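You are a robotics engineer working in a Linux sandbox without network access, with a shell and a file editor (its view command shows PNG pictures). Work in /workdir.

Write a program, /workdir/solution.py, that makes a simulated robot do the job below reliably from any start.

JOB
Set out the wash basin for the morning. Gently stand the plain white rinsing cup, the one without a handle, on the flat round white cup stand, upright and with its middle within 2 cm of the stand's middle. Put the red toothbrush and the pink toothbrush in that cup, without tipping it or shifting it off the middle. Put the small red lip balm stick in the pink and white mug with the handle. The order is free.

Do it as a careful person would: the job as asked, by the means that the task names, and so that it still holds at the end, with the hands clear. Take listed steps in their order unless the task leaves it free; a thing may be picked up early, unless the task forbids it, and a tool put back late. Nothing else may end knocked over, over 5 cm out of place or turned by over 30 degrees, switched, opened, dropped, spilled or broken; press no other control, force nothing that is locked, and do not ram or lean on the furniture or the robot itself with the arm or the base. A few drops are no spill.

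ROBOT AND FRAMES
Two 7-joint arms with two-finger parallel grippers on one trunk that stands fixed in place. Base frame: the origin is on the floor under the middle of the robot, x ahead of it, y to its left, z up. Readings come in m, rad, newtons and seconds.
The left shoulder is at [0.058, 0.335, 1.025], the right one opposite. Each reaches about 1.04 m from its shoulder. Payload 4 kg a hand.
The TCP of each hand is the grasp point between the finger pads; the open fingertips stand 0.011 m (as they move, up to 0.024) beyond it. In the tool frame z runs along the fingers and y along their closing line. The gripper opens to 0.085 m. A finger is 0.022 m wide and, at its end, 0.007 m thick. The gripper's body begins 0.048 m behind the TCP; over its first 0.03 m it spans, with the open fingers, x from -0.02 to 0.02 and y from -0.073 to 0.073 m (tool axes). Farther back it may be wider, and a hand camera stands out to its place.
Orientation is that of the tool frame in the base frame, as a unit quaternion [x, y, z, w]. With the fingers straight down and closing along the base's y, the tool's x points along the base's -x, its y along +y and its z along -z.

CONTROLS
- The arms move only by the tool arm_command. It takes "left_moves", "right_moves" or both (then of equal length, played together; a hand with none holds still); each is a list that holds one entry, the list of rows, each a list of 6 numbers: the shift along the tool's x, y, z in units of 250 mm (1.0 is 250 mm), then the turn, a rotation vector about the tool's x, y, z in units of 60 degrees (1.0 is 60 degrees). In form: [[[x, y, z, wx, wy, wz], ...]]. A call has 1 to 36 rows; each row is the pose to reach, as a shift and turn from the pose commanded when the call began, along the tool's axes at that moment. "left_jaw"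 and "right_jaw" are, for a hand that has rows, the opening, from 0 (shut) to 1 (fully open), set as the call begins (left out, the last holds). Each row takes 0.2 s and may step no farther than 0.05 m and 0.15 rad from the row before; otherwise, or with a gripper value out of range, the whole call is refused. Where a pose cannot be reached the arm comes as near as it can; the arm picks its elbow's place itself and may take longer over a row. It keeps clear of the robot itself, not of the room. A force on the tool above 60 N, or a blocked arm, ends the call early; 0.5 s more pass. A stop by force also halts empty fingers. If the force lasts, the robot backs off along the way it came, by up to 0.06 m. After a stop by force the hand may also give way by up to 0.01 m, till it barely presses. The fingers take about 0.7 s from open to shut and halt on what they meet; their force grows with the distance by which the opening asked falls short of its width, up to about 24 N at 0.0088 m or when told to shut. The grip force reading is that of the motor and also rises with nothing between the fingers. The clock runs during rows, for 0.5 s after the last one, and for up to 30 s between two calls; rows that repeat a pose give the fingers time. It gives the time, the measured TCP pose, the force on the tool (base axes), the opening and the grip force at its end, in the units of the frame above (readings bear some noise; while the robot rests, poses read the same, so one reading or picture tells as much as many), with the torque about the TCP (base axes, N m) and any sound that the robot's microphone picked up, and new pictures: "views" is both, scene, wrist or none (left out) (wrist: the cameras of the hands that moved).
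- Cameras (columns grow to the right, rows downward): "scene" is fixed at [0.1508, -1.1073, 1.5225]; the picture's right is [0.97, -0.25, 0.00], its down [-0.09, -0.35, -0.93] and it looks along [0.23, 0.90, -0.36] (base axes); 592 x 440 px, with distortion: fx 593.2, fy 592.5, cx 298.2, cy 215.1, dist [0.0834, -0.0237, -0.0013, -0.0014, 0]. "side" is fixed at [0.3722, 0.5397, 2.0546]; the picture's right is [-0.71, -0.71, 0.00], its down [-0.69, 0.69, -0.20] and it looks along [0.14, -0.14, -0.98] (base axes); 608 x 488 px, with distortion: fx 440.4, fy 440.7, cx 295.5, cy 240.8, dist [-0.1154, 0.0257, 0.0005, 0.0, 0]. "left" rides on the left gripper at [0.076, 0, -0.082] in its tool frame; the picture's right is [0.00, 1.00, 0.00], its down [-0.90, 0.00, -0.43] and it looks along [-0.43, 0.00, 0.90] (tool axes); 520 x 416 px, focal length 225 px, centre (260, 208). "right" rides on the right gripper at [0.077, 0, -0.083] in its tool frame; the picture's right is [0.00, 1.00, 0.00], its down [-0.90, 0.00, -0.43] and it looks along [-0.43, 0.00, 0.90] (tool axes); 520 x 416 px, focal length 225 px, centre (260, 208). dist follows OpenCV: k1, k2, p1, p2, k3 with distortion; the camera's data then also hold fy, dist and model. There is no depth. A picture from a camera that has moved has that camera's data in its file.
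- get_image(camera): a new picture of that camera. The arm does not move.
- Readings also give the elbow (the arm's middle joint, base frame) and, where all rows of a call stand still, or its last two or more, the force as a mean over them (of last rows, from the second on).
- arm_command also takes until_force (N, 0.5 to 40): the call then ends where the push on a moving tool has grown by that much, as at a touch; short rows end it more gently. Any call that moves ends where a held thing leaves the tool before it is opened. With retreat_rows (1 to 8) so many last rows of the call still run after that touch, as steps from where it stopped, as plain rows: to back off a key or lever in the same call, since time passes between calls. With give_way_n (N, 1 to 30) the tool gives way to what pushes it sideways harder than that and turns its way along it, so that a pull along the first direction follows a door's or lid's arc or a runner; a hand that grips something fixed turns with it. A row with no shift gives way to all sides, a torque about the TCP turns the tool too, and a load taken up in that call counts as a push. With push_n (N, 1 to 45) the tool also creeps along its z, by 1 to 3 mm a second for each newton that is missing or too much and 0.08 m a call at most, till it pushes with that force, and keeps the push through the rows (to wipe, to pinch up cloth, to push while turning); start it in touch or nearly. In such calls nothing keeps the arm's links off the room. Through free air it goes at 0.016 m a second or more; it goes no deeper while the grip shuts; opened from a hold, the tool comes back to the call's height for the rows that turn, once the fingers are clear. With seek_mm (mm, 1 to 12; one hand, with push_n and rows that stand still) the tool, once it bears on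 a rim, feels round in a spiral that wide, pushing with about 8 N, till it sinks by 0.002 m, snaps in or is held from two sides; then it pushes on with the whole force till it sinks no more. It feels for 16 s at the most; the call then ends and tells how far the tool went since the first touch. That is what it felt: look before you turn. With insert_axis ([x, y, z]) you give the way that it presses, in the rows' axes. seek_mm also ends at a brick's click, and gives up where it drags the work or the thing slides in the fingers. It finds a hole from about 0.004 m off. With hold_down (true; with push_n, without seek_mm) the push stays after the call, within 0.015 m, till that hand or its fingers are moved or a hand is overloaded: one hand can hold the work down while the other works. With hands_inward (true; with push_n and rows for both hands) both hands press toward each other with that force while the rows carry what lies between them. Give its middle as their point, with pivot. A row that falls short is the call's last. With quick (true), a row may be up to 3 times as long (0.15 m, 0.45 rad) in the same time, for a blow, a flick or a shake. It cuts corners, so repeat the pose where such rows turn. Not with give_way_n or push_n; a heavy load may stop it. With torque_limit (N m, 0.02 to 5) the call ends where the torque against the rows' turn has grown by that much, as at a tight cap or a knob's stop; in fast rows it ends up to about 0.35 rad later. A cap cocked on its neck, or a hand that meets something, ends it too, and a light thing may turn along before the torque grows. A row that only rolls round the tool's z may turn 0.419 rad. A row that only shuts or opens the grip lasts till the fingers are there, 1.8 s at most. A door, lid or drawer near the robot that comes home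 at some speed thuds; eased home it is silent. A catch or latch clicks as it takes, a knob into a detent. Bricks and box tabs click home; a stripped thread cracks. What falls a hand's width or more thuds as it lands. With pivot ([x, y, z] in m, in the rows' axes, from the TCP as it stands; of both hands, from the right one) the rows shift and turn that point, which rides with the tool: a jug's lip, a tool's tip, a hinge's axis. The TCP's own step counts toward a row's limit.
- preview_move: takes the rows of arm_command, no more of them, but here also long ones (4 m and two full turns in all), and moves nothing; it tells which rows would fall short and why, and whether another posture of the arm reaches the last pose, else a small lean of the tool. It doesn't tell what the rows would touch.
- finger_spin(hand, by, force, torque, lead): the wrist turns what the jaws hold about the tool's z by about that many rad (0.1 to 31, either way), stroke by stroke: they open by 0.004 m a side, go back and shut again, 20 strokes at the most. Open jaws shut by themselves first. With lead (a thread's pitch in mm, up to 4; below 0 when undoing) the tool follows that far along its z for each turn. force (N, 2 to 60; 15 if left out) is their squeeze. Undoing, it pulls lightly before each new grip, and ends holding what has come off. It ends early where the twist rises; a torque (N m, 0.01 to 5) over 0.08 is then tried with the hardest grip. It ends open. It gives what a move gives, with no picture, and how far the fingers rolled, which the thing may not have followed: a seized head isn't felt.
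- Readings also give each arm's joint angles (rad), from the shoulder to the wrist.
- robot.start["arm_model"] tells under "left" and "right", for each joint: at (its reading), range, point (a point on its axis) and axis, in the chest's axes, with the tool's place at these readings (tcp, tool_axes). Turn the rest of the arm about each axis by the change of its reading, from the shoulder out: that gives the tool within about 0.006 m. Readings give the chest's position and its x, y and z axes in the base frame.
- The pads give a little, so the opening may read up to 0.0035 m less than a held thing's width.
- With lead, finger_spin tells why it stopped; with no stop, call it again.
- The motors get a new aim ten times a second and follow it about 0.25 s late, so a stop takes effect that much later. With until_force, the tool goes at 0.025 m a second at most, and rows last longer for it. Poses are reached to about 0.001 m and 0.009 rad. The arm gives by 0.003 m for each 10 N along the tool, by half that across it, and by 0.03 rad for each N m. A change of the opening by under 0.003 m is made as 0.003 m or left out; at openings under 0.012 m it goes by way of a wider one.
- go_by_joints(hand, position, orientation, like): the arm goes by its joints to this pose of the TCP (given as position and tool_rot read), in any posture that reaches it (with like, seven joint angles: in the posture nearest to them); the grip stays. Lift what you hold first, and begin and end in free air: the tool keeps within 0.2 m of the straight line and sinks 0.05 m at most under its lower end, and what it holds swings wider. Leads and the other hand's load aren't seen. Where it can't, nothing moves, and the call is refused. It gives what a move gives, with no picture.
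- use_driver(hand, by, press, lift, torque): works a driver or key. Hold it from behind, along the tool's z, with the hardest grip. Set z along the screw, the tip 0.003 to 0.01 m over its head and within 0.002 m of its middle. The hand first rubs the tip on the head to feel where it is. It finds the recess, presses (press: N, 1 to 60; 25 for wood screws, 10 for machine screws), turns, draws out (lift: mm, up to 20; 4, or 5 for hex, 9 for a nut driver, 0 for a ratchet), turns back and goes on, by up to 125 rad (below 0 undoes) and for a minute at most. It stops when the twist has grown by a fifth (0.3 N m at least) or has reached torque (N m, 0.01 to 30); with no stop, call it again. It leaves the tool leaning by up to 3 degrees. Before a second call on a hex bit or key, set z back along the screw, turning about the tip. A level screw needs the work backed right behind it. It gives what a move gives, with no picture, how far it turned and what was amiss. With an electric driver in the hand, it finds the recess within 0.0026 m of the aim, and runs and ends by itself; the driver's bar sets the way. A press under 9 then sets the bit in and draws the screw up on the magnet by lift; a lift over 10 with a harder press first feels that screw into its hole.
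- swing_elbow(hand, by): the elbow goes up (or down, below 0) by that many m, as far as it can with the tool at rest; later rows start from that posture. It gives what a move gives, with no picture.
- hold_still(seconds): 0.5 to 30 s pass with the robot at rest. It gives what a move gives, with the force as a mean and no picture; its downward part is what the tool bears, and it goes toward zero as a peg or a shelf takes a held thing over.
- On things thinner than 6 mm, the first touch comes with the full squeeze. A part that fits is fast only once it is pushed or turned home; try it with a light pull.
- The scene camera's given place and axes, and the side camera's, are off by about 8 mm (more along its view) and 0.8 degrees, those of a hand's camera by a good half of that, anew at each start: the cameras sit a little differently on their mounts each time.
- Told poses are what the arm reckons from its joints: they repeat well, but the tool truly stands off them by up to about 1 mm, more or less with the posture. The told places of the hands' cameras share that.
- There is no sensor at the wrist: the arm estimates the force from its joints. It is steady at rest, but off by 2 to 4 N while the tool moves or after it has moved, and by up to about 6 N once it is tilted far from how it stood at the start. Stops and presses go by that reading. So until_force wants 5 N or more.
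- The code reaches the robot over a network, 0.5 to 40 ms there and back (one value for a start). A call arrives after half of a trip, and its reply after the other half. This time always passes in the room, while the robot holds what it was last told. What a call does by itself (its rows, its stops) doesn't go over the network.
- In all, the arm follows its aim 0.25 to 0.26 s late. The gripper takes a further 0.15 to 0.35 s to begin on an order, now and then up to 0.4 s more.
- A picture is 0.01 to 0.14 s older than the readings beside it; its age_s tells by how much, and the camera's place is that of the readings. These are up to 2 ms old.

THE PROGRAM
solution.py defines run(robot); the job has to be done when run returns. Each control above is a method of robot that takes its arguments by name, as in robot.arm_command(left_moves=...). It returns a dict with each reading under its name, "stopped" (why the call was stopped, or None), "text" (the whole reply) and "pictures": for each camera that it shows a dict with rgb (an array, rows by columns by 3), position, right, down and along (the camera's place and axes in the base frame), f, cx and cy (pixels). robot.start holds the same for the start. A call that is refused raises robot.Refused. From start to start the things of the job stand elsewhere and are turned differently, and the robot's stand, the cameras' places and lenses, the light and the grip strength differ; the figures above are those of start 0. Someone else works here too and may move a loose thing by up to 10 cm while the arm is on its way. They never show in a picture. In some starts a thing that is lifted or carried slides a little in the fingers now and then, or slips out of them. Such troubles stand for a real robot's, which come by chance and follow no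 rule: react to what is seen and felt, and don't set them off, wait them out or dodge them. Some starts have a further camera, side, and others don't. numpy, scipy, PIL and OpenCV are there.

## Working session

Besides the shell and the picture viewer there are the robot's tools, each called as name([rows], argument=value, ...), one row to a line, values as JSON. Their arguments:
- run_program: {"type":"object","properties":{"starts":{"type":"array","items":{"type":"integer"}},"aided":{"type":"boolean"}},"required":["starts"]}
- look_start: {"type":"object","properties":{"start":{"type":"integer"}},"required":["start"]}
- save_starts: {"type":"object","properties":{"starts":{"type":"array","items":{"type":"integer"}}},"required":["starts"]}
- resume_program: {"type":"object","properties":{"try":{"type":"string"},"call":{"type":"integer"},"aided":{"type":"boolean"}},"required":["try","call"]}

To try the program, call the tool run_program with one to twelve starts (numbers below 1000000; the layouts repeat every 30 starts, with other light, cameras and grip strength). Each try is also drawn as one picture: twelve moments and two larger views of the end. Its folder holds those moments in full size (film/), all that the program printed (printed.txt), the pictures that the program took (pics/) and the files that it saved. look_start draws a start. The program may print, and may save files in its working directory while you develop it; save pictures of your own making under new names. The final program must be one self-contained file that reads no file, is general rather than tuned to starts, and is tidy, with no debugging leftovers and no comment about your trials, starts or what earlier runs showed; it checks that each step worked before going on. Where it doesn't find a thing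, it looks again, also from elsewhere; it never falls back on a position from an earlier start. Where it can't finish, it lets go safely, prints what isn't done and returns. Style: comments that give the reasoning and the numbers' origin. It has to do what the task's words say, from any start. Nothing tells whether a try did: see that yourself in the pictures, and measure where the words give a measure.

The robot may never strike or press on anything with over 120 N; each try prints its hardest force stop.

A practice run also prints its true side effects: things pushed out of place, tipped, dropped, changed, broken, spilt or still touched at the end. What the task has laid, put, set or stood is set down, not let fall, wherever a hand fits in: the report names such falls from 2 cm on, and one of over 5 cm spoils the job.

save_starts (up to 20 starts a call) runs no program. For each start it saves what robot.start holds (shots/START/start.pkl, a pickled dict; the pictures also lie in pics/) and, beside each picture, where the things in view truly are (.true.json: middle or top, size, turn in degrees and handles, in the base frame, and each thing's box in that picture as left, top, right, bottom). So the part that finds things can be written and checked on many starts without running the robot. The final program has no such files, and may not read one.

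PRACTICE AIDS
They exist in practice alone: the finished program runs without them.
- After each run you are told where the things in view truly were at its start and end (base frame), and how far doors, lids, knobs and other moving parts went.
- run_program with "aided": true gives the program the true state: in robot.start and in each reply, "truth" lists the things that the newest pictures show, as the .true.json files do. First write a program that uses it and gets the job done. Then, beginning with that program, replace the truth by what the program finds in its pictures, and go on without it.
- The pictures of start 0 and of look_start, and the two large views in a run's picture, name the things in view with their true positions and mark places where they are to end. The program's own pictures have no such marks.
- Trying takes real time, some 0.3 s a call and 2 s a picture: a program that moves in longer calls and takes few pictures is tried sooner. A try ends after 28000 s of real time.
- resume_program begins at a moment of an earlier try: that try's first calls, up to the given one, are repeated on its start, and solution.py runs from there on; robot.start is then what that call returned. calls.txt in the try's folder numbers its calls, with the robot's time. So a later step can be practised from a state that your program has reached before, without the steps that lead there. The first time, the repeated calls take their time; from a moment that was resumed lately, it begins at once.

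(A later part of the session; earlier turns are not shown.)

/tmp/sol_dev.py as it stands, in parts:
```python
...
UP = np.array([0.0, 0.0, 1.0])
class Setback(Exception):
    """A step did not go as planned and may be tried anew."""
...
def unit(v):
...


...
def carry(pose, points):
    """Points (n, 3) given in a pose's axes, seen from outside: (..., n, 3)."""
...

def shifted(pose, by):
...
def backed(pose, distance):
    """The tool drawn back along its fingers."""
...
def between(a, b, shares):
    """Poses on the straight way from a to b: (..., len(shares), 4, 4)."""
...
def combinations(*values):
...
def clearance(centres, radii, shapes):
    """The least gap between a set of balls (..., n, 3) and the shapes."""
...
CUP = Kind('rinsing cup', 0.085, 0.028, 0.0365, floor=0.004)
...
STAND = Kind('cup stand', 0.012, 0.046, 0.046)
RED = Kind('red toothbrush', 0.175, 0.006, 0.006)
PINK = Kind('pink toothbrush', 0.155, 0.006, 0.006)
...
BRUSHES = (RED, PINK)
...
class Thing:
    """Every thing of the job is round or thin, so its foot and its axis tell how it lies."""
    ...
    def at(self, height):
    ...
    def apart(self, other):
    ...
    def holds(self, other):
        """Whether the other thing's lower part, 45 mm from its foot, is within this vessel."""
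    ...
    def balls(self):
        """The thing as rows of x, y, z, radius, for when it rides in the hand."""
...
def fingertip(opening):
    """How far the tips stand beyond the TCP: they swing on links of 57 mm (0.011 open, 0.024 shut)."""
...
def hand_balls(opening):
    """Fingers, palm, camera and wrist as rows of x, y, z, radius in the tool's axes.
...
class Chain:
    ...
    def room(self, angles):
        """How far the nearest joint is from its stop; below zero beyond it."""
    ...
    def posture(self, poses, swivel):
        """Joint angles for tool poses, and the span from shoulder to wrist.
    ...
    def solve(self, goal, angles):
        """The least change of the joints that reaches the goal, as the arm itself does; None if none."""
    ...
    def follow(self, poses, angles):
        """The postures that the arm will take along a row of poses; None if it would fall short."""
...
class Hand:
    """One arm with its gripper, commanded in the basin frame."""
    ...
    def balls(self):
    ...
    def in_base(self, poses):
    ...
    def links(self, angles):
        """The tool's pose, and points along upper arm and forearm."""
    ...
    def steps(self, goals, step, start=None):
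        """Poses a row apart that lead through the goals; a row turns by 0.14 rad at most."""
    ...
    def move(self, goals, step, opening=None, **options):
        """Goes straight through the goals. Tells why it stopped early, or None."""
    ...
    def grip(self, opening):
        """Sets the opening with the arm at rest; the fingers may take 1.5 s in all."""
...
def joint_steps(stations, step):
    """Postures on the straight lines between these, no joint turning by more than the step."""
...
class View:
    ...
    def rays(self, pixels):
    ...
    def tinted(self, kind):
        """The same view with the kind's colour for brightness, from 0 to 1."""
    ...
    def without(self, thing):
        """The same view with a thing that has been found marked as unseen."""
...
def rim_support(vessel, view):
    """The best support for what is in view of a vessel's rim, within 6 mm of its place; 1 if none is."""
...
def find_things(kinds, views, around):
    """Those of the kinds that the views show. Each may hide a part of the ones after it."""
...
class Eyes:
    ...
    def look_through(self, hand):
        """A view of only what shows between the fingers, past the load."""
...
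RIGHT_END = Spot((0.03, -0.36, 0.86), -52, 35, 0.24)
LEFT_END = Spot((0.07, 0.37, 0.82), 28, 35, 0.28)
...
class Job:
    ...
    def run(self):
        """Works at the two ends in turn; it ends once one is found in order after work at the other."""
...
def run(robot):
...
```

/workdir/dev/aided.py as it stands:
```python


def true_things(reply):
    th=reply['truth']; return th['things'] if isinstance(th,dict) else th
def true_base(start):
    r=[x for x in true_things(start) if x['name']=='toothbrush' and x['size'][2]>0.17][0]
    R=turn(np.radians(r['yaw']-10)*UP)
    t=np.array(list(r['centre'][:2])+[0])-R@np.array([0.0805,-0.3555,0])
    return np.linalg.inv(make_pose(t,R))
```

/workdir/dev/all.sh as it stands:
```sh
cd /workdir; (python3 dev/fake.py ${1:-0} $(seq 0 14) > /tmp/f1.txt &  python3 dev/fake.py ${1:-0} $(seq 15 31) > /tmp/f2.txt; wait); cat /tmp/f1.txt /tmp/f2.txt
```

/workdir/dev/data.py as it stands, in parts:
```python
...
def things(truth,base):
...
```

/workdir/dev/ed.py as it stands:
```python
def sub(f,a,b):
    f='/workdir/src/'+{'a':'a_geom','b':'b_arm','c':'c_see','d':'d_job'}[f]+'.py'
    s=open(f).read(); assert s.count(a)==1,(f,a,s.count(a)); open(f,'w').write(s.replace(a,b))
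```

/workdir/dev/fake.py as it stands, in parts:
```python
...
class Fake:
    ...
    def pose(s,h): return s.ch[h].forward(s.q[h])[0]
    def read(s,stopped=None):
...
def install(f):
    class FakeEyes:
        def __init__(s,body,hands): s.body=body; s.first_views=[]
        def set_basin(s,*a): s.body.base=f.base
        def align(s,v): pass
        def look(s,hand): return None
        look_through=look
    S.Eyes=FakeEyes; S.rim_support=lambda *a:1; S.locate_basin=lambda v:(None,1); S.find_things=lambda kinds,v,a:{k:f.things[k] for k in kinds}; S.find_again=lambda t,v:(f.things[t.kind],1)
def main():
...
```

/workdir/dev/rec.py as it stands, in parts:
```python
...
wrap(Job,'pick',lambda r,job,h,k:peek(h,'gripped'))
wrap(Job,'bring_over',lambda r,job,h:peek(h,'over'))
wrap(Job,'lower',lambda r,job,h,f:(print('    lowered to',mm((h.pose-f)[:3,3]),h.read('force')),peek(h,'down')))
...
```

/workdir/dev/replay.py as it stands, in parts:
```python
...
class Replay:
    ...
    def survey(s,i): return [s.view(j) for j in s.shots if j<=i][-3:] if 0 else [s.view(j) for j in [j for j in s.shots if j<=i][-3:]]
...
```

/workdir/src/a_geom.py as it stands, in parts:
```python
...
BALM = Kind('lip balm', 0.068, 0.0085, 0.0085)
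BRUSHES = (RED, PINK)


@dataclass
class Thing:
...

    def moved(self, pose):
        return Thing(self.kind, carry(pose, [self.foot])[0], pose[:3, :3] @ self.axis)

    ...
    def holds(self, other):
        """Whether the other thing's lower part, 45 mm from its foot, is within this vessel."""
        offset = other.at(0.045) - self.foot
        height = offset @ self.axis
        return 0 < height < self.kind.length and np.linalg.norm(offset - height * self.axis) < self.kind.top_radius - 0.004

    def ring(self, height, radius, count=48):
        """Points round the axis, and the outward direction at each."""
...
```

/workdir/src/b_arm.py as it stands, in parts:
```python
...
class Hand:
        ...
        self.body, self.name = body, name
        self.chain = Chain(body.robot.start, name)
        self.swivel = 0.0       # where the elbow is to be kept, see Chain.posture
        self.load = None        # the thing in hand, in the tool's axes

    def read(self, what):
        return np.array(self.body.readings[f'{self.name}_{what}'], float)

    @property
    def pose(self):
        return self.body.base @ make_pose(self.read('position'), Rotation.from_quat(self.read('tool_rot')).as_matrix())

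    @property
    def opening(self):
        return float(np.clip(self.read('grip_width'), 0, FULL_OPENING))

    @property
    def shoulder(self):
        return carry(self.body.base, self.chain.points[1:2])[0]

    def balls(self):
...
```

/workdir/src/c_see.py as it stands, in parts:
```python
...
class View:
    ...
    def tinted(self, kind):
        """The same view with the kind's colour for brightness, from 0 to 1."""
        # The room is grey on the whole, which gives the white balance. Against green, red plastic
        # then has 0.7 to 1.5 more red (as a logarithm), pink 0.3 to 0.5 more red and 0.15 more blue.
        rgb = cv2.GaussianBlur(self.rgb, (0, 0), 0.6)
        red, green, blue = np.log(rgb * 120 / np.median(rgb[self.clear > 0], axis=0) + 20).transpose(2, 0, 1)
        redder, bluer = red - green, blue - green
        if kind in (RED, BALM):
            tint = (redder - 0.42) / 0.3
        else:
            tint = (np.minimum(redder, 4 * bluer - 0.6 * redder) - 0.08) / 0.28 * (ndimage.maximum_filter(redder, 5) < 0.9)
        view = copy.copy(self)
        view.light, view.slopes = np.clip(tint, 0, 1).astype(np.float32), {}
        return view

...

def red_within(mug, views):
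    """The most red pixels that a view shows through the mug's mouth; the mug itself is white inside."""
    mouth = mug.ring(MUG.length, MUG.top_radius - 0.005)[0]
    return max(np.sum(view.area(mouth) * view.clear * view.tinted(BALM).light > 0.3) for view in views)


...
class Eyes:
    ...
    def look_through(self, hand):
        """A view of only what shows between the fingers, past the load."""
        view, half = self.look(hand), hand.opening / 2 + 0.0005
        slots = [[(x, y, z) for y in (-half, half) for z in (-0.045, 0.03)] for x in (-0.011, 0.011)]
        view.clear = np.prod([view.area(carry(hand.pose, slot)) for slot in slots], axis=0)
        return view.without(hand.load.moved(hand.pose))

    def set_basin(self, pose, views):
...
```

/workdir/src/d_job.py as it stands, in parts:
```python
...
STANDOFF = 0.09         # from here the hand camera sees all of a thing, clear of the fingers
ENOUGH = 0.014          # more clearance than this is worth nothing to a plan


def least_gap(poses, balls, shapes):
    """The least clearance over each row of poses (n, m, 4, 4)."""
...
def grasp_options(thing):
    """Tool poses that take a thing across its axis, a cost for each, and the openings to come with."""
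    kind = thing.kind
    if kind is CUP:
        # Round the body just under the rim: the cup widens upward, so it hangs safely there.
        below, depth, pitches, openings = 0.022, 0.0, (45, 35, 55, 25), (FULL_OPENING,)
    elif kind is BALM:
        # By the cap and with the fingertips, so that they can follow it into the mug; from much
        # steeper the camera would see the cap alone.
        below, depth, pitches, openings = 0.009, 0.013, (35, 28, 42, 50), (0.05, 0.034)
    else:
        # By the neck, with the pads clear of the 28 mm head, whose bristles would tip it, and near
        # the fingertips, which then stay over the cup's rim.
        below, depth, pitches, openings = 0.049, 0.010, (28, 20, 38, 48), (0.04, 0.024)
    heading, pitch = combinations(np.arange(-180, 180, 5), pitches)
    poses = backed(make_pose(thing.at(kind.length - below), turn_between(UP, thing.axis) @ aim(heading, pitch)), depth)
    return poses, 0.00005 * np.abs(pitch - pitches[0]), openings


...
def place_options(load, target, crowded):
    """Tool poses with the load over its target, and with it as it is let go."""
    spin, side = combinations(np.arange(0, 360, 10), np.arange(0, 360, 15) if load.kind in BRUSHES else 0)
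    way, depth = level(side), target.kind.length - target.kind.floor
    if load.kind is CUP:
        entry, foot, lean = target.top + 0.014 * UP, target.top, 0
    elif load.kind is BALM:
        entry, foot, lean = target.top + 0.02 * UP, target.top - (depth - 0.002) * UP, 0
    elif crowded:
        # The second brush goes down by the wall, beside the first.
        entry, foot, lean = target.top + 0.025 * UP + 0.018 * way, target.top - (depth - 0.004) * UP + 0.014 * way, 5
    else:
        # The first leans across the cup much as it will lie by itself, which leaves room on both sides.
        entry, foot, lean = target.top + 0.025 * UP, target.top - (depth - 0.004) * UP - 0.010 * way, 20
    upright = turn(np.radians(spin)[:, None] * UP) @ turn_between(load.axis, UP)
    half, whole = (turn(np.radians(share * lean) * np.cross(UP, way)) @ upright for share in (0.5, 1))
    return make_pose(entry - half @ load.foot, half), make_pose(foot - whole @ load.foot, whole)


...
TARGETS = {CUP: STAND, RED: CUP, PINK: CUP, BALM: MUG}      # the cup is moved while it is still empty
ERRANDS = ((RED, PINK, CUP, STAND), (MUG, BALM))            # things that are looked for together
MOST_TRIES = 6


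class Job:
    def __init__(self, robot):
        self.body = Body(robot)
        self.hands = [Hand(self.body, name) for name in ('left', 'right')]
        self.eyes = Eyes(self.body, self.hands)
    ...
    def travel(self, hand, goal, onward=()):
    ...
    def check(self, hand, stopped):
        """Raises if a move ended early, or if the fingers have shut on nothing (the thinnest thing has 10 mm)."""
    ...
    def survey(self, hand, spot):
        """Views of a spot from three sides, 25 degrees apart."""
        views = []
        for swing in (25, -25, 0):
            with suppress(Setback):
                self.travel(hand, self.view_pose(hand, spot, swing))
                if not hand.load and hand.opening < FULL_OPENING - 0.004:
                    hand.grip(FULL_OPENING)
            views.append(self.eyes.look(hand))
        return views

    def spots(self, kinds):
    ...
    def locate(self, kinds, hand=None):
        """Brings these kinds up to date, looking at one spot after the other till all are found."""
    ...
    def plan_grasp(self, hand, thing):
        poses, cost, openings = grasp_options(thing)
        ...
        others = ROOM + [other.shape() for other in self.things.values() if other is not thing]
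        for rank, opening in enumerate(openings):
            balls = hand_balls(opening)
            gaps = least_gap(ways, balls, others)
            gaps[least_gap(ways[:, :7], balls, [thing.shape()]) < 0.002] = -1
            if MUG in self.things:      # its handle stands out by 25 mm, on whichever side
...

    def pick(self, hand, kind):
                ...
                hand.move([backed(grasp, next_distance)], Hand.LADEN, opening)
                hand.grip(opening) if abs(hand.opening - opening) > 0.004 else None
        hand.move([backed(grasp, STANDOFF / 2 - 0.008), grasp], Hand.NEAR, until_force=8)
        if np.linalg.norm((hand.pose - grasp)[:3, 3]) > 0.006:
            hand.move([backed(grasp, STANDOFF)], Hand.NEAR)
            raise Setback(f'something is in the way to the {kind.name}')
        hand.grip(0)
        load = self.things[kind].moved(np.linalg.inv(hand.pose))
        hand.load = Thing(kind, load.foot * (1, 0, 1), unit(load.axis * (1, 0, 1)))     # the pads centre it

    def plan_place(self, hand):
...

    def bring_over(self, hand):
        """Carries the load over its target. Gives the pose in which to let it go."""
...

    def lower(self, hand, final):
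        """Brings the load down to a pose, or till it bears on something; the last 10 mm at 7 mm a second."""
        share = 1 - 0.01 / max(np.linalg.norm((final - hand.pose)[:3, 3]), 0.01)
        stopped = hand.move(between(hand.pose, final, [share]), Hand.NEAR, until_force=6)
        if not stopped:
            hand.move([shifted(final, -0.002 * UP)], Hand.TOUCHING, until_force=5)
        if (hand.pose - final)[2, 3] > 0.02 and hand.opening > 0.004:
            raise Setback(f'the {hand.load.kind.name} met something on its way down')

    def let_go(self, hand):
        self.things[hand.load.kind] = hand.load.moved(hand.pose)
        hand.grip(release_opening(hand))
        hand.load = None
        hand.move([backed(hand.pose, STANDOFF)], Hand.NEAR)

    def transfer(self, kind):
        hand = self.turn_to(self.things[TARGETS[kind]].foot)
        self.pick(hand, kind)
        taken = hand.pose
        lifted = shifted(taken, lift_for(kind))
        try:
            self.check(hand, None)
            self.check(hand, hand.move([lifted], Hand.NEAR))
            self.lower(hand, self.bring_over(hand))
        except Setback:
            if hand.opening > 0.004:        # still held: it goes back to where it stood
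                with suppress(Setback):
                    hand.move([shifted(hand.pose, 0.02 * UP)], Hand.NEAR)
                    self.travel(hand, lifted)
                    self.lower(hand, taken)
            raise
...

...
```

```bash
cd /workdir && cat > /tmp/e1.py <<'E'
import sys; sys.path.insert(0,'dev')
from ed import sub
sub('a','''        """Whether the other thing's lower part, 45 mm from its foot, is within this vessel."""
        offset = other.at(0.045) - self.foot
        height = offset @ self.axis
        return 0 < height < self.kind.length and np.linalg.norm(offset - height * self.axis) < self.kind.top_radius - 0.004
''','''        """Whether the other thing's lower part, 45 mm from its foot, is within this vessel."""
        offset = other.at(0.045) - self.foot
        height = offset @ self.axis
        slack = 0.012 * (other.kind in BRUSHES)     # its foot is hidden, and it would not stay standing outside
        return 0.02 < height < self.kind.length and np.linalg.norm(offset - height * self.axis) < self.kind.top_radius + slack
''')
sub('a','''    def moved(self, pose):''','''    @property
    def lies(self):
        return self.tilt > 55       # a brush in the cup leans by 32 degrees at most

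    def moved(self, pose):''')
sub('a','''BRUSHES = (RED, PINK)
''','''BRUSHES = (RED, PINK)
NECK = 0.049    # a brush is held this far from its top: the pads clear its 28 mm head, whose bristles would tip it
''')
sub('c','''        red, green, blue = np.log(rgb * 120 / np.median(rgb[self.clear > 0], axis=0) + 20).transpose(2, 0, 1)
''','''        red, green, blue = np.log(rgb * 120 / np.median(rgb[rgb.max(-1) > 40], axis=0) + 20).transpose(2, 0, 1)
''')
sub('c','''def red_within(mug, views):''','''def as_it_hangs(brush, view):
    """The brush in hand, swung about its neck so that its foot is the lowest of its colour in the view."""
    pixels = np.argwhere(ndimage.binary_opening(view.tinted(brush.kind).light * view.clear > 0.35, np.ones((2, 2))))
    if not len(pixels):
        return brush
    lowest = pixels[pixels[:, 0] > pixels[-1, 0] - 4, ::-1].mean(0, keepdims=True)
    eye, ray, handle = view.pose[:3, 3], view.rays(lowest)[0], brush.kind.length - NECK
    axis = unit(brush.at(handle) - eye - ray * ((brush.foot - eye) @ ray))
    return Thing(brush.kind, brush.at(handle) - handle * axis, axis)


def red_within(mug, views):''')
sub('c','''        """A view of only what shows between the fingers, past the load."""''','''        """A view of only what shows between the fingers."""''')
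sub('c','''        return view.without(hand.load.moved(hand.pose))
''','''        return view
''')
sub('d','''        # By the neck, with the pads clear of the 28 mm head, whose bristles would tip it, and near
        # the fingertips, which then stay over the cup's rim.
        below, depth, pitches, openings = 0.049, 0.010, (28, 20, 38, 48), (0.04, 0.024)
''','''        # Near the fingertips, which then stay short of a brush behind it, and over the cup's rim.
        below, depth, pitches, openings = NECK, 0.014, (28, 20, 38, 48), (0.04, 0.024)
    if thing.lies and kind is not CUP:
        depth, pitches = fingertip(0) + HOVER - kind.top_radius, (0, 10)
''')
sub('d','''ENOUGH = 0.014          # more clearance than this is worth nothing to a plan
''','''ENOUGH = 0.014          # more clearance than this is worth nothing to a plan
HOVER = 0.01            # for a thin thing that lies, the fingertips feel their way down from this height
''')
sub('d','''    spin, side = combinations(np.arange(0, 360, 10), np.arange(0, 360, 15) if load.kind in BRUSHES else 0)
''','''    spin, side = combinations(np.arange(0, 360, 10), 0 if load.kind is CUP else np.arange(0, 360, 15))
''')
sub('d','''        entry, foot, lean = target.top + 0.02 * UP, target.top - (depth - 0.002) * UP, 0
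''','''        # Upright, unless it was taken so squarely that the fingers must slope more to clear the rim.
        lean = max(30 + np.degrees(np.arcsin(load.axis[2])), 0)
        entry, foot = target.top + 0.02 * UP, target.top - (depth - 0.002 - lean / 7000) * UP - lean / 2500 * way
''')
sub('d','''            gaps = least_gap(ways, balls, others)
''','''            gaps = np.minimum(least_gap(ways, balls, others), least_gap(ways[:, :1], shut, others))
''')
sub('d','''        for rank, opening in enumerate(openings):
''','''        shut = hand_balls(2 * thing.kind.top_radius)
        for rank, opening in enumerate(openings):
''')
sub('d','''                hand.grip(opening) if abs(hand.opening - opening) > 0.004 else None
        hand.move([backed(grasp, STANDOFF / 2 - 0.008), grasp], Hand.NEAR, until_force=8)
        if np.linalg.norm((hand.pose - grasp)[:3, 3]) > 0.006:
            hand.move([backed(grasp, STANDOFF)], Hand.NEAR)
            raise Setback(f'something is in the way to the {kind.name}')
        hand.grip(0)
''','''                if abs(hand.opening - opening) > 0.004:
                    hand.grip(opening)
        hand.move([backed(grasp, STANDOFF / 2 - 0.008), grasp], Hand.NEAR, until_force=8)
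        if np.linalg.norm((hand.pose - grasp)[:3, 3]) > 0.006:
            hand.move([backed(grasp, STANDOFF)], Hand.NEAR)
            raise Setback(f'something is in the way to the {kind.name}')
        if self.things[kind].lies and kind is not CUP:
            hand.move([backed(grasp, -HOVER - 0.003)], Hand.TOUCHING, until_force=5)
        hand.grip(0)
''')
old=open('src/d_job.py').read()
a=old.index('    def bring_over(self, hand):'); b=old.index('    def let_go(self, hand):')
sub('d',old[a:b],'''    def lower(self, hand, final):
        """Brings the load down to a pose, the last 10 mm at 7 mm a second. False if it bore on something high above it."""
        share = 1 - 0.01 / max(np.linalg.norm((final - hand.pose)[:3, 3]), 0.01)
        if not hand.move(between(hand.pose, final, [share]), Hand.NEAR, until_force=6):
            hand.move([shifted(final, -0.002 * UP)], Hand.TOUCHING, until_force=5)
        return (hand.pose - final)[2, 3] < 0.02

    def deliver(self, hand):
        """Carries the load over its target, looks at both between the fingers, and brings it down."""
        kind, target = hand.load.kind, TARGETS[hand.load.kind]
        sure = target is STAND      # the cup hides it, and would take no harm beside it
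        for _ in range(5):
            entry, final = self.plan_place(hand)
            self.travel(hand, entry, onward=[final, backed(final, STANDOFF)])
            view, load, before = self.eyes.look_through(hand), hand.load.moved(hand.pose), self.things[target]
            seen = as_it_hangs(load, view) if kind in BRUSHES else load
            if seen.apart(load) > 0.007:        # a brush that hasn't turned in the fingers shows within 5 mm
                hand.load = seen.moved(np.linalg.inv(hand.pose))
                continue
            if sure or rim_support(before, view.without(load)) > 0.3:       # 0.35 to 0.9 if it is there
                if self.lower(hand, final):
                    return
                self.check(hand, hand.move([entry], Hand.NEAR))
            self.locate([other for other in errand_of(kind) if other is not kind], hand)
            if target not in self.things:
                break
            sure = self.things[target].apart(before) < 0.015
        raise Setback(f'it could not be brought to the {target.name}')

''')
sub('d','''            self.lower(hand, self.bring_over(hand))
        except Setback:
            if hand.opening > 0.004:        # still held: it goes back to where it stood
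''','''            self.deliver(hand)
        except Setback:
            hand.grip(0)
            if hand.opening > 0.004:        # still held: it goes back to where it stood
''')
sub('d','''MOST_TRIES = 6

''','''MOST_TRIES = 6


def errand_of(kind):
    return next(errand for errand in ERRANDS if kind in errand)

''')
E
python3 /tmp/e1.py && sed -i "s/wrap(Job,'bring_over',lambda r,job,h:peek(h,'over'))/wrap(globals(),'as_it_hangs',lambda r,b,v:print('    hangs',N(),mm(r.foot-b.foot)))\nwrap(Eyes,'look_through',lambda r,e,h:true_things(G['rec'].start) and print('   ',N(),'over',show(h.load.moved(h.pose)),'w',h.opening))/" dev/rec.py && sed -i "s/        def look(s,hand): return None/        def look(s,hand): return s\n        def without(s,t): return s/; s/S.rim_support=lambda \*a:1;/S.rim_support=lambda *a:1; S.as_it_hangs=lambda b,v:b;/" dev/fake.py && bash dev/all.sh
```

```text
0 clock 156 room 0.19 gap 0.009 cpu 8 joints 8 laden 0 []
1 clock 176 room 0.19 gap 0.009 cpu 9 joints 18 laden 0 []
2 clock 175 room 0.23 gap 0.007 cpu 5 joints 18 laden 0 []
3 clock 156 room 0.16 gap 0.008 cpu 6 joints 11 laden 0 []
4 clock 173 room 0.18 gap 0.009 cpu 9 joints 17 laden 0 []
5 clock 169 room 0.19 gap 0.009 cpu 8 joints 15 laden 0 []
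6 clock 166 room 0.15 gap 0.008 cpu 8 joints 14 laden 0 []
7 clock 154 room 0.18 gap 0.005 cpu 9 joints 8 laden 0 []
8 clock 151 room 0.19 gap 0.009 cpu 9 joints 7 laden 0 []
9 clock 164 room 0.18 gap 0.006 cpu 9 joints 12 laden 0 []
10 clock 159 room 0.22 gap 0.007 cpu 10 joints 7 laden 0 []
11 clock 156 room 0.18 gap 0.011 cpu 10 joints 4 laden 0 []
12 clock 160 room 0.12 gap 0.007 cpu 10 joints 11 laden 0 []
13 clock 173 room 0.24 gap 0.010 cpu 9 joints 15 laden 3 []
14 clock 162 room 0.13 gap 0.008 cpu 8 joints 12 laden 3 []
15 clock 197 room 0.20 gap 0.010 cpu 12 joints 28 laden 0 []
16 clock 155 room 0.16 gap 0.009 cpu 7 joints 10 laden 0 []
17 clock 157 room 0.18 gap 0.009 cpu 7 joints 10 laden 0 []
18 clock 150 room 0.22 gap 0.009 cpu 8 joints 7 laden 0 []
19 clock 177 room 0.18 gap 0.008 cpu 7 joints 15 laden 0 []
20 clock 160 room 0.26 gap 0.010 cpu 8 joints 6 laden 0 []
21 clock 178 room 0.16 gap 0.009 cpu 7 joints 19 laden 0 []
22 clock 186 room 0.23 gap 0.009 cpu 7 joints 22 laden 0 []
23 clock 163 room 0.16 gap 0.009 cpu 6 joints 13 laden 0 []
24 clock 157 room 0.25 gap 0.004 cpu 7 joints 10 laden 0 []
25 clock 183 room 0.20 gap 0.007 cpu 8 joints 20 laden 0 []
26 clock 179 room 0.12 gap 0.005 cpu 12 joints 19 laden 0 ['travel no clear way [-0.145 -0.271  0.998] [-0.008 -0.195  1.03 ]']
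27 clock 157 room 0.16 gap 0.009 cpu 10 joints 10 laden 0 []
28 clock 159 room 0.23 gap 0.009 cpu 8 joints 11 laden 0 []
29 clock 189 room 0.23 gap 0.008 cpu 9 joints 20 laden 0 []
30 clock 153 room 0.19 gap 0.009 cpu 8 joints 8 laden 0 []
31 clock 175 room 0.19 gap 0.009 cpu 9 joints 18 laden 0 []
```

```bash
cd /workdir && python3 dev/fake.py 1 26 && cat > /tmp/t.py <<'E'
import sys; sys.path.insert(0,'/workdir/dev')
import fake,numpy as np
S=fake.S
tr=S.Hand.travel
def t(h,goal,shapes,onward):
    q=h.read('joint angles'); r=tr(h,goal,shapes,onward)
    if r:
        b=h.balls(); end=h.chain.solve(h.in_base(goal),h.chain.posture(h.in_base(goal),h.swivel)[0])
        print(r,'now',q.round(2),'end',end.round(2),h.pose[:3,2].round(2),goal[:3,2].round(2),h.chain.stops.round(2).tolist())
        for name,qq in (('now',q),('end',end)):
            T,line=h.links(qq); g=[S.clearance(S.carry(T,b[:,:3]),b[:,3],[s]) for s in shapes]; gl=[S.clearance(line,S.LINK_RADIUS,[s]) for s in shapes]
            print(name,np.argsort(g)[:3],np.sort(g)[:3].round(3),np.argsort(gl)[:2],np.sort(gl)[:2].round(3))
        way=h.chain.follow(h.in_base(h.steps([goal],0.015)),q)
        print('rows',None if way is None else (way[-1].round(2),h.chain.room(way).min()))
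        P=S.joint_steps(np.array([q,end]),0.1); T,line=h.links(P)
        print([ (int(np.argmin(g)),round(min(g),3)) for g in [[S.clearance(S.carry(x,b[:,:3]),b[:,3],[s]) for s in shapes] for x in T]])
    return r
S.Hand.travel=t
f=fake.Fake(26); fake.install(f); S.run(f)
E
python3 /tmp/t.py
```

```text
26 clock 179 room 0.12 gap 0.005 cpu 11 joints 19 laden 0 ['travel no clear way [-0.145 -0.271  0.998] [-0.008 -0.195  1.03 ]']
  grasp rinsing cup left heading -80 pitch 45 opening 0.085 gap 0.0046
  place heading -80 pitch 45 lean to -75 gap 0.0354
  grasp red toothbrush left heading -45 pitch 20 opening 0.04 gap 0.0237
  place heading -54 pitch 39 lean to -30 gap 0.0209
  grasp pink toothbrush left heading -55 pitch 20 opening 0.04 gap 0.0104
  place heading -48 pitch 20 lean to -135 gap 0.0143
travel no clear way [-0.145 -0.271  0.998] [-0.008 -0.195  1.03 ]
  grasp lip balm left heading -5 pitch 35 opening 0.05 gap 0.0307
  place heading 60 pitch 35 lean to 68 gap 0.0062
no clear way now [ 0.06  0.81 -0.97  1.66 -1.38 -1.3   1.16] end [-0.78  0.85 -1.25  1.51  0.77  0.58  0.06] [ 0.73 -0.37 -0.57] [ 0.16 -0.69 -0.71] [[-3.05, 3.05], [-2.2, 2.2], [-3.05, 3.05], [0.03, 2.53], [-3.05, 3.05], [-2.04, 2.04], [-3.05, 3.05]]
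now [23  4 24] [0.083 0.101 0.111] [29  5] [0.234 0.249]
end [ 8 20 11] [0.154 0.172 0.173] [6 7] [0.185 0.2  ]
rows (array([-0.81,  1.01, -1.5 ,  1.51, -2.02, -0.76,  2.98]), np.float64(0.07411354674232573))
[(23, np.float64(0.072)), (4, np.float64(0.056)), (4, np.float64(0.037)), (4, np.float64(0.021)), (4, np.float64(0.009)), (4, np.float64(-0.0)), (4, np.float64(-0.006)), (4, np.float64(-0.008)), (4, np.float64(-0.007)), (4, np.float64(-0.004)), (4, np.float64(0.001)), (4, np.float64(0.009)), (4, np.float64(0.019)), (4, np.float64(0.031)), (4, np.float64(0.045)), (4, np.float64(0.061)), (4, np.float64(0.079)), (4, np.float64(0.099)), (4, np.float64(0.122)), (23, np.float64(0.146)), (22, np.float64(0.159)), (8, np.float64(0.154))]
```

```bash
cd /workdir && python3 - <<'E'
import sys; sys.path.insert(0,'dev')
from ed import sub
sub('b','''        for best in np.argsort(lengths + 30 * (lacking.mean(1) + lacking.max(1)))[:30]:
            yield list(corners[best, 1:])
''','''        order = np.argsort(lengths + 30 * (lacking.mean(1) + lacking.max(1)))
        for choice in [*order[:24], *order[24::6]]:     # going by its joints, the arm may need a wide one
            yield list(corners[choice, 1:])
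''')
E
bash dev/all.sh | awk '{print $1,$3,$7,$9,$11,$13,$14,$15,$16}' | paste - - - -; cat dev/t_all.py; python3 dev/t_all.py 2>&1 | tail -12 | cut -c1-200
```

```text
0 156 0.009 8 8 0 []  	1 176 0.009 9 18 0 []  	2 175 0.007 5 18 0 []  	3 156 0.008 6 11 0 []  
4 173 0.009 10 17 0 []  	5 169 0.009 8 15 0 []  	6 166 0.008 8 14 0 []  	7 154 0.005 8 8 0 []  
8 151 0.009 8 7 0 []  	9 164 0.006 8 12 0 []  	10 159 0.007 9 7 0 []  	11 156 0.011 8 4 0 []  
12 160 0.007 9 11 0 []  	13 173 0.010 8 15 3 []  	14 162 0.008 9 12 3 []  	15 197 0.010 13 28 0 []  
16 155 0.009 7 10 0 []  	17 157 0.009 7 10 0 []  	18 150 0.009 9 7 0 []  	19 177 0.008 7 15 0 []  
20 160 0.010 7 6 0 []  	21 178 0.009 6 19 0 []  	22 186 0.009 7 22 0 []  	23 163 0.009 6 13 0 []  
24 157 0.004 6 10 0 []  	25 183 0.007 7 20 0 []  	26 189 0.005 11 24 0 []  	27 157 0.009 9 10 0 []  
28 159 0.009 7 11 0 []  	29 189 0.008 10 20 0 []  	30 153 0.009 8 8 0 []  	31 175 0.009 9 18 0 []  
import sys; sys.path.insert(0,'/workdir/dev')
from t_find import *
sup={}
_s=S.search
def search(k,v,a):
    r=_s(k,v,a); sup[k]=r[1]; return r
S.search=search
_r=S.red_within
def rw(*a): sup[S.BALM]=r=_r(*a); sup['r']=r; return r
S.red_within=rw
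for run in FULL:
    R=Run(run); V=mk(R); g=groups(R)
    for gi in eval(sys.argv[1]):
        ks=S.ERRANDS[gi//2]; F=S.find_things(ks,[V(s) for s in g[gi]],RC if gi<2 else LC)
        print(R.name[-2:],gi,*[show(F.get(k),g[gi][-1]['things'].get(k),sup[k]) for k in ks],sup.get('r',''),[F[S.CUP].holds(F[k]) for k in S.BRUSHES if k in F and S.CUP in F] if gi==1 else '')
Traceback (most recent call last):
  File "/workdir/dev/t_all.py", line 13, in <module>
    for gi in eval(sys.argv[1]):
                   ~~~~~~~~^^^
IndexError: list index out of range
```

```bash
cd /workdir && cat dev/data.py | head -40; cat > dev/t_rep.py <<'E'
"recomputes every three-view survey of logged runs: t_rep.py GLOB"
import sys,glob; sys.path.insert(0,'/workdir/dev')
from replay import *
sup={}
_s=S.search
def search(k,v,a):
    r=_s(k,v,a); sup[k]=r[1]; return r
S.search=search
for path in sorted(p for g in sys.argv[1:] for p in glob.glob('/workdir/runs/'+g)):
    name=path.split('/')[-1]; R=Replay(name); out=[]
    for kinds,pat,mid in ((S.ERRANDS[0],'cup stand',S.RIGHT_END.middle),(S.ERRANDS[1],'mug',S.LEFT_END.middle)):
        for i in sorted(set(int(x) for x in re.findall(r'found #(\d+) '+pat,R.text))):
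            sup.clear(); F=S.find_things(kinds,R.survey(i),np.array(mid))
            out.append(''.join('%s%d'%(k.name[:2] if k is not S.STAND else 'st',10*sup.get(k,0))+('' if k in F else '!')+('*' if k in F and k in S.BRUSHES and S.CUP in F and F[S.CUP].holds(F[k]) else '') for k in kinds))
    print(name[-3:],*out,flush=True)
E
(python3 dev/t_rep.py '010_start9*' '010_start10[0-2]' > /tmp/r1.txt & python3 dev/t_rep.py '010_start10[3-9]' '010_start11*' > /tmp/r2.txt; wait); cat /tmp/r1.txt /tmp/r2.txt
```

```text
"logged pictures with true camera poses and true things, all in the basin frame"
import sys,os,pickle; sys.path.insert(0,'/workdir'); sys.path.insert(0,'/workdir/dev')
import numpy as np,cv2,logs
from fake import S
np.set_printoptions(precision=4,suppress=True,linewidth=200)
MOUNTS=pickle.load(open('/workdir/mounts.pkl','rb'))
def cam(p): return S.make_pose(p['position'],S.Rotation.from_matrix(np.array([p['right'],p['down'],p['along']]).T).as_matrix())
def tool(rd,h): return S.make_pose(rd[h+'_position'],S.Rotation.from_quat(rd[h+'_tool_rot']).as_matrix())
def corr(m): return S.make_pose(m[:3],S.turn(m[3:]))
def things(truth,base):
    "kind -> (centre, raw) in basin frame"
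    out={}
    if truth is None: return out
    names={'rinsing cup':S.CUP,'cup stand':S.STAND,'lip balm stick':S.BALM,'gargling mug':S.MUG}
    for x in (truth['things'] if isinstance(truth,dict) else truth):
        k=names.get(x['name']); c=np.array(x.get('centre',[0,0,0]),float)
        if x['name']=='toothbrush':
            q=S.carry(base,[c])[0]
            if np.linalg.norm(q[:2]-(0.171,-0.43))<0.008 or np.linalg.norm(q[:2]-(0.143,-0.315))<0.012: continue
            k=S.RED if max(x['size'])>0.17 else S.PINK
        if k is S.STAND: c=c-0.0095*S.level(x['yaw']+180)
        if k is S.MUG: c=c-0.0125*S.level(x['yaw'])
        if k: out[k]=(S.carry(base,[c])[0],x)
    return out
class Run:
    def __init__(s,run):
        s.name=run.split('/')[-1]; s.L=logs.load(run); s.start=s.L[0][2]; s.base=S.true_base(s.start); s.path=run
        s.shots=[]
        for i,c,p,rd,t in logs.shots(s.L):
            m=MOUNTS.get((run,c))
            if m is None: continue
            s.shots.append(dict(i=i,hand=c,p=p,rd=rd,cam=s.base@cam(p)@corr(m),tool=s.base@tool(rd,c),w=rd[c+'_grip_width'],things=things(t,s.base)))
def pix(sh,P):
    q=S.carry(np.linalg.inv(sh['cam']),np.atleast_2d(P)); return q[:,:2]/q[:,2:]*225.1+(259.5,207.5)
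def crop(sh,P,r,size=None):
    u,v=pix(sh,P)[0]; im=cv2.getRectSubPix(sh['p']['rgb'][...,::-1].copy(),(2*r,2*r),(float(u),float(v)))
    return cv2.resize(im,(size,size),interpolation=cv2.INTER_CUBIC) if size else im
FULL=[r for r in logs.runs('00[78]*') if not r.endswith('start2')]
100 re8pi7ri7st8 re8pi7ri7st6 re8*pi7ri6st6 re8*pi7*ri6st6 re8*pi7*ri7st6 mu7li5 mu8li0
102 re8pi7ri7st7 re8pi7ri7st6 re8*pi7ri7st6 re8*pi5*ri7st6 re8*pi7*ri7st6 mu8li7 mu8li0
t92 re8pi7ri7st8 re8pi7ri7st7 re8*pi7ri6st6 re9*pi7*ri6st7 re9*pi7*ri6st7 mu7li7 mu8li0
t93 re8pi7ri7st8 re8pi7ri7st6 re9*pi7ri6st7 re8*pi7*ri6st6 re8*pi7*ri6st6 mu8li7 mu8li0
t96 re8pi7ri7st7 re8pi7ri7st6 re8*pi7ri7st6 re8*pi7*ri7st6 re8*pi7*ri7st5 re8*pi7*ri7st6 mu7li6 mu8li0 mu8li0
t97 re8pi8ri6st7 re8pi7ri7st5 re8*pi7ri7st5 re8*pi8*ri6st6 re8*pi8*ri6st5 mu7li7 mu8li0
104 re8pi7ri7st8 re8pi7ri6st7 re8*pi7ri5st7 re8*pi7*ri6st7 re8*pi8*ri6st7 mu6li7 mu8li0
105 re8pi7ri7st7 re8pi7ri7st6 re8*pi7ri6st6 re8*pi7*ri6st6 re8*pi6*ri6st6 mu6li6 mu7li0
106 re8pi7ri7st7 re8pi7ri6st7 re8*pi7ri6st7 re8*pi7ri6st7 re7*pi8*ri5st6 re7*pi8*ri6st6 mu8li7 mu8li0
107 re8pi7ri7st8 re8pi7ri7st6 re8*pi7ri7st6 re8*pi4!ri6st5 re8*pi4*ri7st6 re8*pi5*ri6st6 mu7li7 mu8li0
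109 re8pi7ri7st8 re8pi7ri7st7 re8*pi7ri6st7 re8*pi8*ri6st7 re8*pi7*ri6st7 mu7li7 mu8li0
110 re8pi7ri7st8 re8pi7ri7st6 re8*pi7ri6st6 re7*pi7*ri5st6 re8*pi7*ri6st6 mu5li5 mu8li0
```

```bash
cd /workdir && grep -v "search\|found" runs/010_start106/debug.txt | cut -c1-150 | sed -n 10,40p; grep "found #[56]" runs/010_start106/debug.txt | cut -c1-150;  cat > /tmp/t.py <<'E'
import sys,glob; sys.path.insert(0,'/workdir/dev')
from replay import *
for path in sorted(glob.glob('/workdir/runs/010*')):
    name=path.split('/')[-1]; R=Replay(name); out=[]
    for i in sorted(set(int(x) for x in re.findall(r'found #(\d+) mug',R.text)))[:2]:
        V=R.survey(i); out+=['%s %.2f'%(k.name[:3],S.search(k,V,np.array(S.LEFT_END.middle))[1]) for k in S.ERRANDS[0]]+['|']
    i=int(re.findall(r'found #(\d+) cup stand',R.text)[0]); V=R.survey(i)
    out+=['%s %.2f'%(k.name[:3],S.search(k,V,np.array(S.RIGHT_END.middle))[1]) for k in S.ERRANDS[1]]
    print(name[-3:],*out,flush=True)
E
python3 /tmp/t.py
```

```text
  ** #11 MOVED red toothbrush (116.0 14.0 0.0) yaw -60.0 tilt 0 busy None
  again #11 s0.66 shift (-0.7 -2.3 0.0) rinsing cup (38.5 -425.4 832.5) t0 err (-2.1 1.6 -0.5) true tilt 0
  ** #13 MOVED red toothbrush (-116.0 -14.0 0.0) yaw 60.0 tilt 0 busy None
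  ** #13 MOVED red toothbrush (116.0 14.0 0.0) yaw -60.0 tilt 0 busy None
  again #13 s0.52 shift (-0.0 -0.9 -0.0) rinsing cup (38.5 -426.2 832.5) t0 err (-2.1 0.8 -0.5) true tilt 0
  ** #16 MOVED red toothbrush (-116.0 -14.0 0.0) yaw 60.0 tilt 0 busy rinsing cup
  ** #16 MOVED red toothbrush (116.0 14.0 0.0) yaw -60.0 tilt 0 busy rinsing cup
    #16 gripped rinsing cup (38.3 -426.4 832.5) t0 err (-2.3 0.6 -0.5) true tilt 0 w 0.0718
  place heading -40 pitch 45 lean to -52 gap 0.0434
  ** #19 MOVED red toothbrush (-116.0 -14.0 0.0) yaw 60.0 tilt 0 busy rinsing cup
  ** #19 MOVED red toothbrush (116.0 14.0 0.0) yaw -60.0 tilt 0 busy rinsing cup
    #19 over rinsing cup (-88.2 -337.2 858.9) t0 err (-1.4 1.4 -0.1) true tilt 0 w 0.0718
    lowered to (0.0 -0.4 0.7) [-0.2  0.9  3.2]
  ** #22 MOVED red toothbrush (-116.0 -14.0 0.0) yaw 60.0 tilt 0 busy rinsing cup
  ** #22 MOVED red toothbrush (116.0 14.0 0.0) yaw -60.0 tilt 0 busy rinsing cup
    #22 down rinsing cup (-88.3 -337.4 845.2) t0 err (-1.5 1.2 0.2) true tilt 0 w 0.0718
  ** #26 MOVED red toothbrush (-116.0 -14.0 0.0) yaw 60.0 tilt 0 busy rinsing cup
  ** #26 MOVED red toothbrush (116.0 14.0 0.0) yaw -60.0 tilt 0 busy rinsing cup
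  ** #28 MOVED red toothbrush (-116.0 -14.0 0.0) yaw 60.0 tilt 0 busy None
  ** #28 MOVED red toothbrush (116.0 14.0 0.0) yaw -60.0 tilt 0 busy None
  ** #30 MOVED red toothbrush (-116.0 -14.0 0.0) yaw 60.0 tilt 0 busy None
  ** #30 MOVED red toothbrush (116.0 14.0 0.0) yaw -60.0 tilt 0 busy None
  grasp red toothbrush left heading -55 pitch 28 opening 0.04 gap 0.0152
  ** #32 MOVED red toothbrush (-116.0 -14.0 0.0) yaw 60.0 tilt 0 busy None
  ** #32 MOVED red toothbrush (116.0 14.0 0.0) yaw -60.0 tilt 0 busy None
  again #32 s0.86 shift (-0.2 0.6 -0.0) red toothbrush (92.5 -340.3 885.7) t0 err (-95.0 77.1 0.7) true tilt 0
  ** #34 MOVED red toothbrush (-116.0 -14.0 0.0) yaw 60.0 tilt 0 busy None
  ** #34 MOVED red toothbrush (116.0 14.0 0.0) yaw -60.0 tilt 0 busy None
  again #34 s0.79 shift (-0.6 -0.8 -0.0) red toothbrush (92.0 -341.1 885.7) t0 err (-95.6 76.3 0.7) true tilt 0
    #37 gripped red toothbrush (91.8 -341.2 885.7) t0 err (-95.7 76.2 0.7) true tilt 0 w 0.0133
  place heading -60 pitch 48 lean to -60 gap 0.0253
  found #53 red toothbrush (-74.0 -359.9 881.0) t30 err (-261.6 57.5 -4.0) true tilt 0
  found #53 pink toothbrush (155.0 -272.8 879.0) t0 err (1.0 2.3 4.0) true tilt 0
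  found #53 rinsing cup (-86.7 -335.0 844.5) t0 err (0.1 3.7 -0.5) true tilt 0
  found #53 cup stand (-87.9 -337.1 796.0) t0 err (1.5 5.5 -0.0) true tilt 0
  found #65 red toothbrush (-74.0 -359.2 881.3) t31 err (-261.5 58.2 -3.7) true tilt 0
  found #65 pink toothbrush (154.5 -272.5 879.3) t0 err (0.5 2.6 4.3) true tilt 0
  found #65 rinsing cup (-86.7 -335.0 844.5) t0 err (0.1 3.7 -0.5) true tilt 0
  found #65 cup stand (-87.9 -337.1 796.0) t0 err (1.5 5.5 -0.0) true tilt 0
100 red 0.24 pin 0.54 rin 0.43 cup 0.27 | red 0.26 pin 0.61 rin 0.87 cup 0.21 | mug 0.74 lip 0.20
102 red 0.38 pin 0.66 rin 0.07 cup 0.20 | red 0.45 pin 0.75 rin -0.00 cup 0.20 | mug 0.74 lip 0.23
104 red 0.19 pin 0.50 rin 0.67 cup 0.15 | red 0.00 pin 0.30 rin 0.81 cup 0.21 | mug 0.69 lip 0.23
105 red 0.48 pin 0.48 rin 0.02 cup 0.22 | red 0.55 pin 0.66 rin 0.75 cup 0.23 | mug 0.71 lip 0.19
106 red 0.31 pin 0.44 rin 0.74 cup 0.24 | red 0.28 pin 0.75 rin 0.12 cup 0.37 | mug 0.77 lip 0.18
107 red 0.33 pin 0.39 rin 0.09 cup 0.27 | red 0.00 pin 0.42 rin 0.80 cup 0.22 | mug 0.73 lip 0.21
109 red 0.21 pin 0.46 rin -0.04 cup 0.26 | red 0.31 pin 0.69 rin 0.83 cup 0.18 | mug 0.16 lip 0.20
110 red 0.39 pin 0.54 rin 0.54 cup 0.28 | red 0.37 pin 0.27 rin 0.17 cup 0.17 | mug 0.75 lip 0.17
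t92 red 0.32 pin 0.24 rin 0.77 cup 0.23 | red 0.29 pin 0.67 rin 0.85 cup 0.22 | mug 0.75 lip 0.14
t93 red 0.28 pin 0.17 rin 0.77 cup 0.22 | red 0.33 pin 0.52 rin 0.84 cup 0.19 | mug 0.76 lip 0.13
t96 red 0.38 pin 0.65 rin -0.01 cup 0.20 | red 0.22 pin 0.60 rin 0.36 cup 0.18 | mug 0.69 lip 0.15
t97 red 0.23 pin 0.43 rin 0.77 cup 0.27 | red 0.00 pin 0.36 rin 0.86 cup 0.18 | mug 0.17 lip 0.18
```

```bash
cd /workdir && grep -v "search\|MOVED red" runs/010_start106/debug.txt | cut -c1-150 | sed -n '1,8p;26,50p'; grep -H "map off" runs/009*/debug.txt runs/010*/debug.txt | awk '{print substr($1,10,8),$4,$5,$6,$7}' | paste - -; grep -h "found #.* pink" runs/0{09,10}*/debug.txt | grep "(1[345]" | awk '{print $5,$6}' | cut -c1-13 | uniq | paste - - - - - - - - | head -20
```

```text
  basin s0.62
  map off ['(14.0 8.6)', '(0.9 8.5)']
  found #9 red toothbrush (93.2 -341.3 885.7) t0 err (-94.3 76.1 0.7) true tilt 0
  found #9 pink toothbrush (154.9 -272.8 879.1) t0 err (0.9 2.3 4.1) true tilt 0
  found #9 rinsing cup (39.2 -423.1 832.5) t0 err (-1.4 3.9 -0.5) true tilt 0
  found #9 cup stand (-88.3 -337.0 796.0) t0 err (1.0 5.6 -0.0) true tilt 0
  grasp rinsing cup left heading -40 pitch 45 opening 0.085 gap 0.0039
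  again #11 s0.66 shift (-0.7 -2.3 0.0) rinsing cup (38.5 -425.4 832.5) t0 err (-2.1 1.6 -0.5) true tilt 0
    lowered to (0.0 -0.3 -0.6) [-0.8  0.8  2.7]
    #44 down red toothbrush (-76.8 -352.3 891.6) t20 err (-264.4 65.1 6.6) true tilt 0 w 0.0129
  found #53 red toothbrush (-74.0 -359.9 881.0) t30 err (-261.6 57.5 -4.0) true tilt 0
  found #53 pink toothbrush (155.0 -272.8 879.0) t0 err (1.0 2.3 4.0) true tilt 0
  found #53 rinsing cup (-86.7 -335.0 844.5) t0 err (0.1 3.7 -0.5) true tilt 0
  found #53 cup stand (-87.9 -337.1 796.0) t0 err (1.5 5.5 -0.0) true tilt 0
  grasp pink toothbrush left heading 5 pitch 20 opening 0.024 gap 0.0080
  again #55 s0.72 shift (7.6 -1.2 -0.0) pink toothbrush (162.6 -274.0 879.0) t0 err (8.7 1.2 4.0) true tilt 0
  again #57 s0.67 shift (-12.0 -1.3 -0.0) pink toothbrush (150.6 -275.2 879.0) t0 err (-3.4 -0.1 4.0) true tilt 0
Setback with the pink toothbrush: the pink toothbrush is no longer where it was
  found #65 red toothbrush (-74.0 -359.2 881.3) t31 err (-261.5 58.2 -3.7) true tilt 0
  found #65 pink toothbrush (154.5 -272.5 879.3) t0 err (0.5 2.6 4.3) true tilt 0
  found #65 rinsing cup (-86.7 -335.0 844.5) t0 err (0.1 3.7 -0.5) true tilt 0
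  found #65 cup stand (-87.9 -337.1 796.0) t0 err (1.5 5.5 -0.0) true tilt 0
  grasp pink toothbrush left heading 0 pitch 28 opening 0.024 gap 0.0093
  again #67 s0.67 shift (-4.2 -1.3 -0.0) pink toothbrush (150.3 -273.8 879.3) t0 err (-3.7 1.3 4.3) true tilt 0
  again #69 s0.56 shift (0.1 -0.9 -0.0) pink toothbrush (150.4 -274.7 879.3) t0 err (-3.6 0.4 4.3) true tilt 0
    #72 gripped pink toothbrush (150.4 -275.3 879.3) t0 err (-3.6 -0.2 3.3) true tilt 0 w 0.0099
  place heading -1 pitch 33 lean to 15 gap 0.0130
    rim #78 rinsing cup 1.00
    #79 over pink toothbrush (-65.6 -329.0 989.8) t3 err (-3.4 0.0 4.8) true tilt 3 w 0.0099
   -- call 81 stopped in row 10 (left hand): the force on the tool changed by as much as was asked; the commanded pose now lies on the row's line, as 
    lowered to (0.4 0.2 1.1) [-0.1 -1.6  1.9]
    #82 down pink toothbrush (-66.1 -329.5 888.3) t5 err (-3.2 0.3 4.3) true tilt 5 w 0.0099
  found #91 red toothbrush (-71.3 -358.2 880.8) t30 err (-258.8 59.2 -4.2) true tilt 0
start60/ ['(-0.2 -1.0)', '(0.6 -1.0)']	start60/ ['(2.1 -0.1)', '(0.2 -0.1)']
start61/ ['(0.6 0.4)', '(0.7 0.4)']	start61/ ['(1.3 1.1)', '(-1.1 1.1)']
start65/ ['(-2.1 0.9)', '(4.2 0.9)']	start65/ ['(0.5 0.4)', '(1.4 0.4)']
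start69/ ['(0.1 -0.3)', '(0.8 -0.3)']	start69/ ['(2.1 0.0)', '(-0.6 0.0)']
start71/ ['(-3.7 2.0)', '(10.3 1.8)']	start71/ ['(6.6 -1.3)', '(2.1 -1.3)']
start73/ ['(-2.8 -0.9)', '(9.4 -1.0)']	start73/ ['(-1.6 0.7)', '(8.9 0.7)']
start83/ ['(-2.1 0.8)', '(3.5 0.8)']	start83/ ['(2.0 0.6)', '(-0.3 0.6)']
start85/ ['(1.6 -1.1)', '(2.3 -1.1)']	start85/ ['(-1.0 1.7)', '(3.8 1.7)']
start100 ['(-1.8 -3.1)', '(0.3 -3.1)']	start100 ['(1.0 -0.3)', '(-1.6 -0.4)']
start102 ['(-1.4 0.3)', '(4.0 0.3)']	start102 ['(1.7 -0.9)', '(1.4 -0.9)']
start104 ['(-1.0 1.1)', '(3.0 1.1)']	start104 ['(3.7 -0.5)', '(-0.8 -0.5)']
start105 ['(1.1 -1.6)', '(1.9 -1.6)']	start105 ['(0.5 -1.1)', '(-2.2 -1.1)']
start106 ['(14.0 8.6)', '(0.9 8.5)']	start106 ['(12.1 2.8)', '(3.7 2.7)']
start107 ['(-0.3 -0.1)', '(3.3 -0.1)']	start107 ['(3.5 -1.4)', '(-0.4 -1.4)']
start109 ['(0.0 1.3)', '(2.6 1.3)']	start109 ['(4.8 0.3)', '(1.2 0.3)']
start110 ['(8.0 -0.3)', '(16.1 -0.3)']	start110 ['(7.3 1.9)', '(17.6 1.8)']
start92/ ['(-2.9 0.3)', '(4.9 0.3)']	start92/ ['(-1.0 -1.1)', '(2.6 -1.1)']
start93/ ['(0.0 -1.2)', '(2.4 -1.2)']	start93/ ['(2.5 -0.5)', '(0.4 -0.5)']
start96/ ['(-0.3 1.2)', '(3.0 1.2)']	start96/ ['(4.9 2.3)', '(2.8 2.3)']
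start97/ ['(-3.1 0.8)', '(0.7 0.8)']	start97/ ['(4.9 -1.1)', '(0.0 -1.1)']
(144.9 -285.9	(144.2 -285.7	(144.7 -285.9	(145.2 -285.9	(141.9 -291.8	(146.6 -286.1	(146.3 -286.1	(146.0 -285.9
(142.7 -292.8	(143.3 -284.0	(144.1 -284.2	(142.7 -283.9	(144.7 -284.3	(145.3 -284.5	(145.2 -284.5	(142.5 -283.4
(142.8 -283.5	(143.0 -283.6	(141.2 -284.6	(142.3 -285.4	(141.7 -285.3	(144.4 -283.9	(144.1 -283.8	(144.0 -283.6
(143.2 -288.9	(147.5 -285.1	(147.6 -285.0	(149.1 -283.9	(147.1 -284.9	(145.2 -289.5	(144.3 -285.5	(143.9 -285.4
(144.0 -285.6	(143.8 -284.6	(144.5 -284.9	(145.1 -285.2	(142.9 -283.8	(143.5 -284.0	(144.1 -283.9	(145.0 -288.0
(144.5 -287.9	(145.0 -288.2	(154.9 -272.8	(154.5 -272.7	(155.0 -272.8	(154.5 -272.5	(143.5 -284.8	(144.0 -285.1
(143.8 -284.9	(143.6 -284.7	(142.5 -284.2	(143.1 -284.4	(153.9 -286.9	(154.2 -287.0	(153.6 -286.9	(142.6 -284.4
(142.5 -284.5	(144.9 -284.5	(145.1 -284.7	(144.5 -284.7	(145.6 -285.0	(145.5 -284.9	(144.9 -284.7	(142.0 -283.8
(140.9 -283.0	(140.8 -283.1						
```

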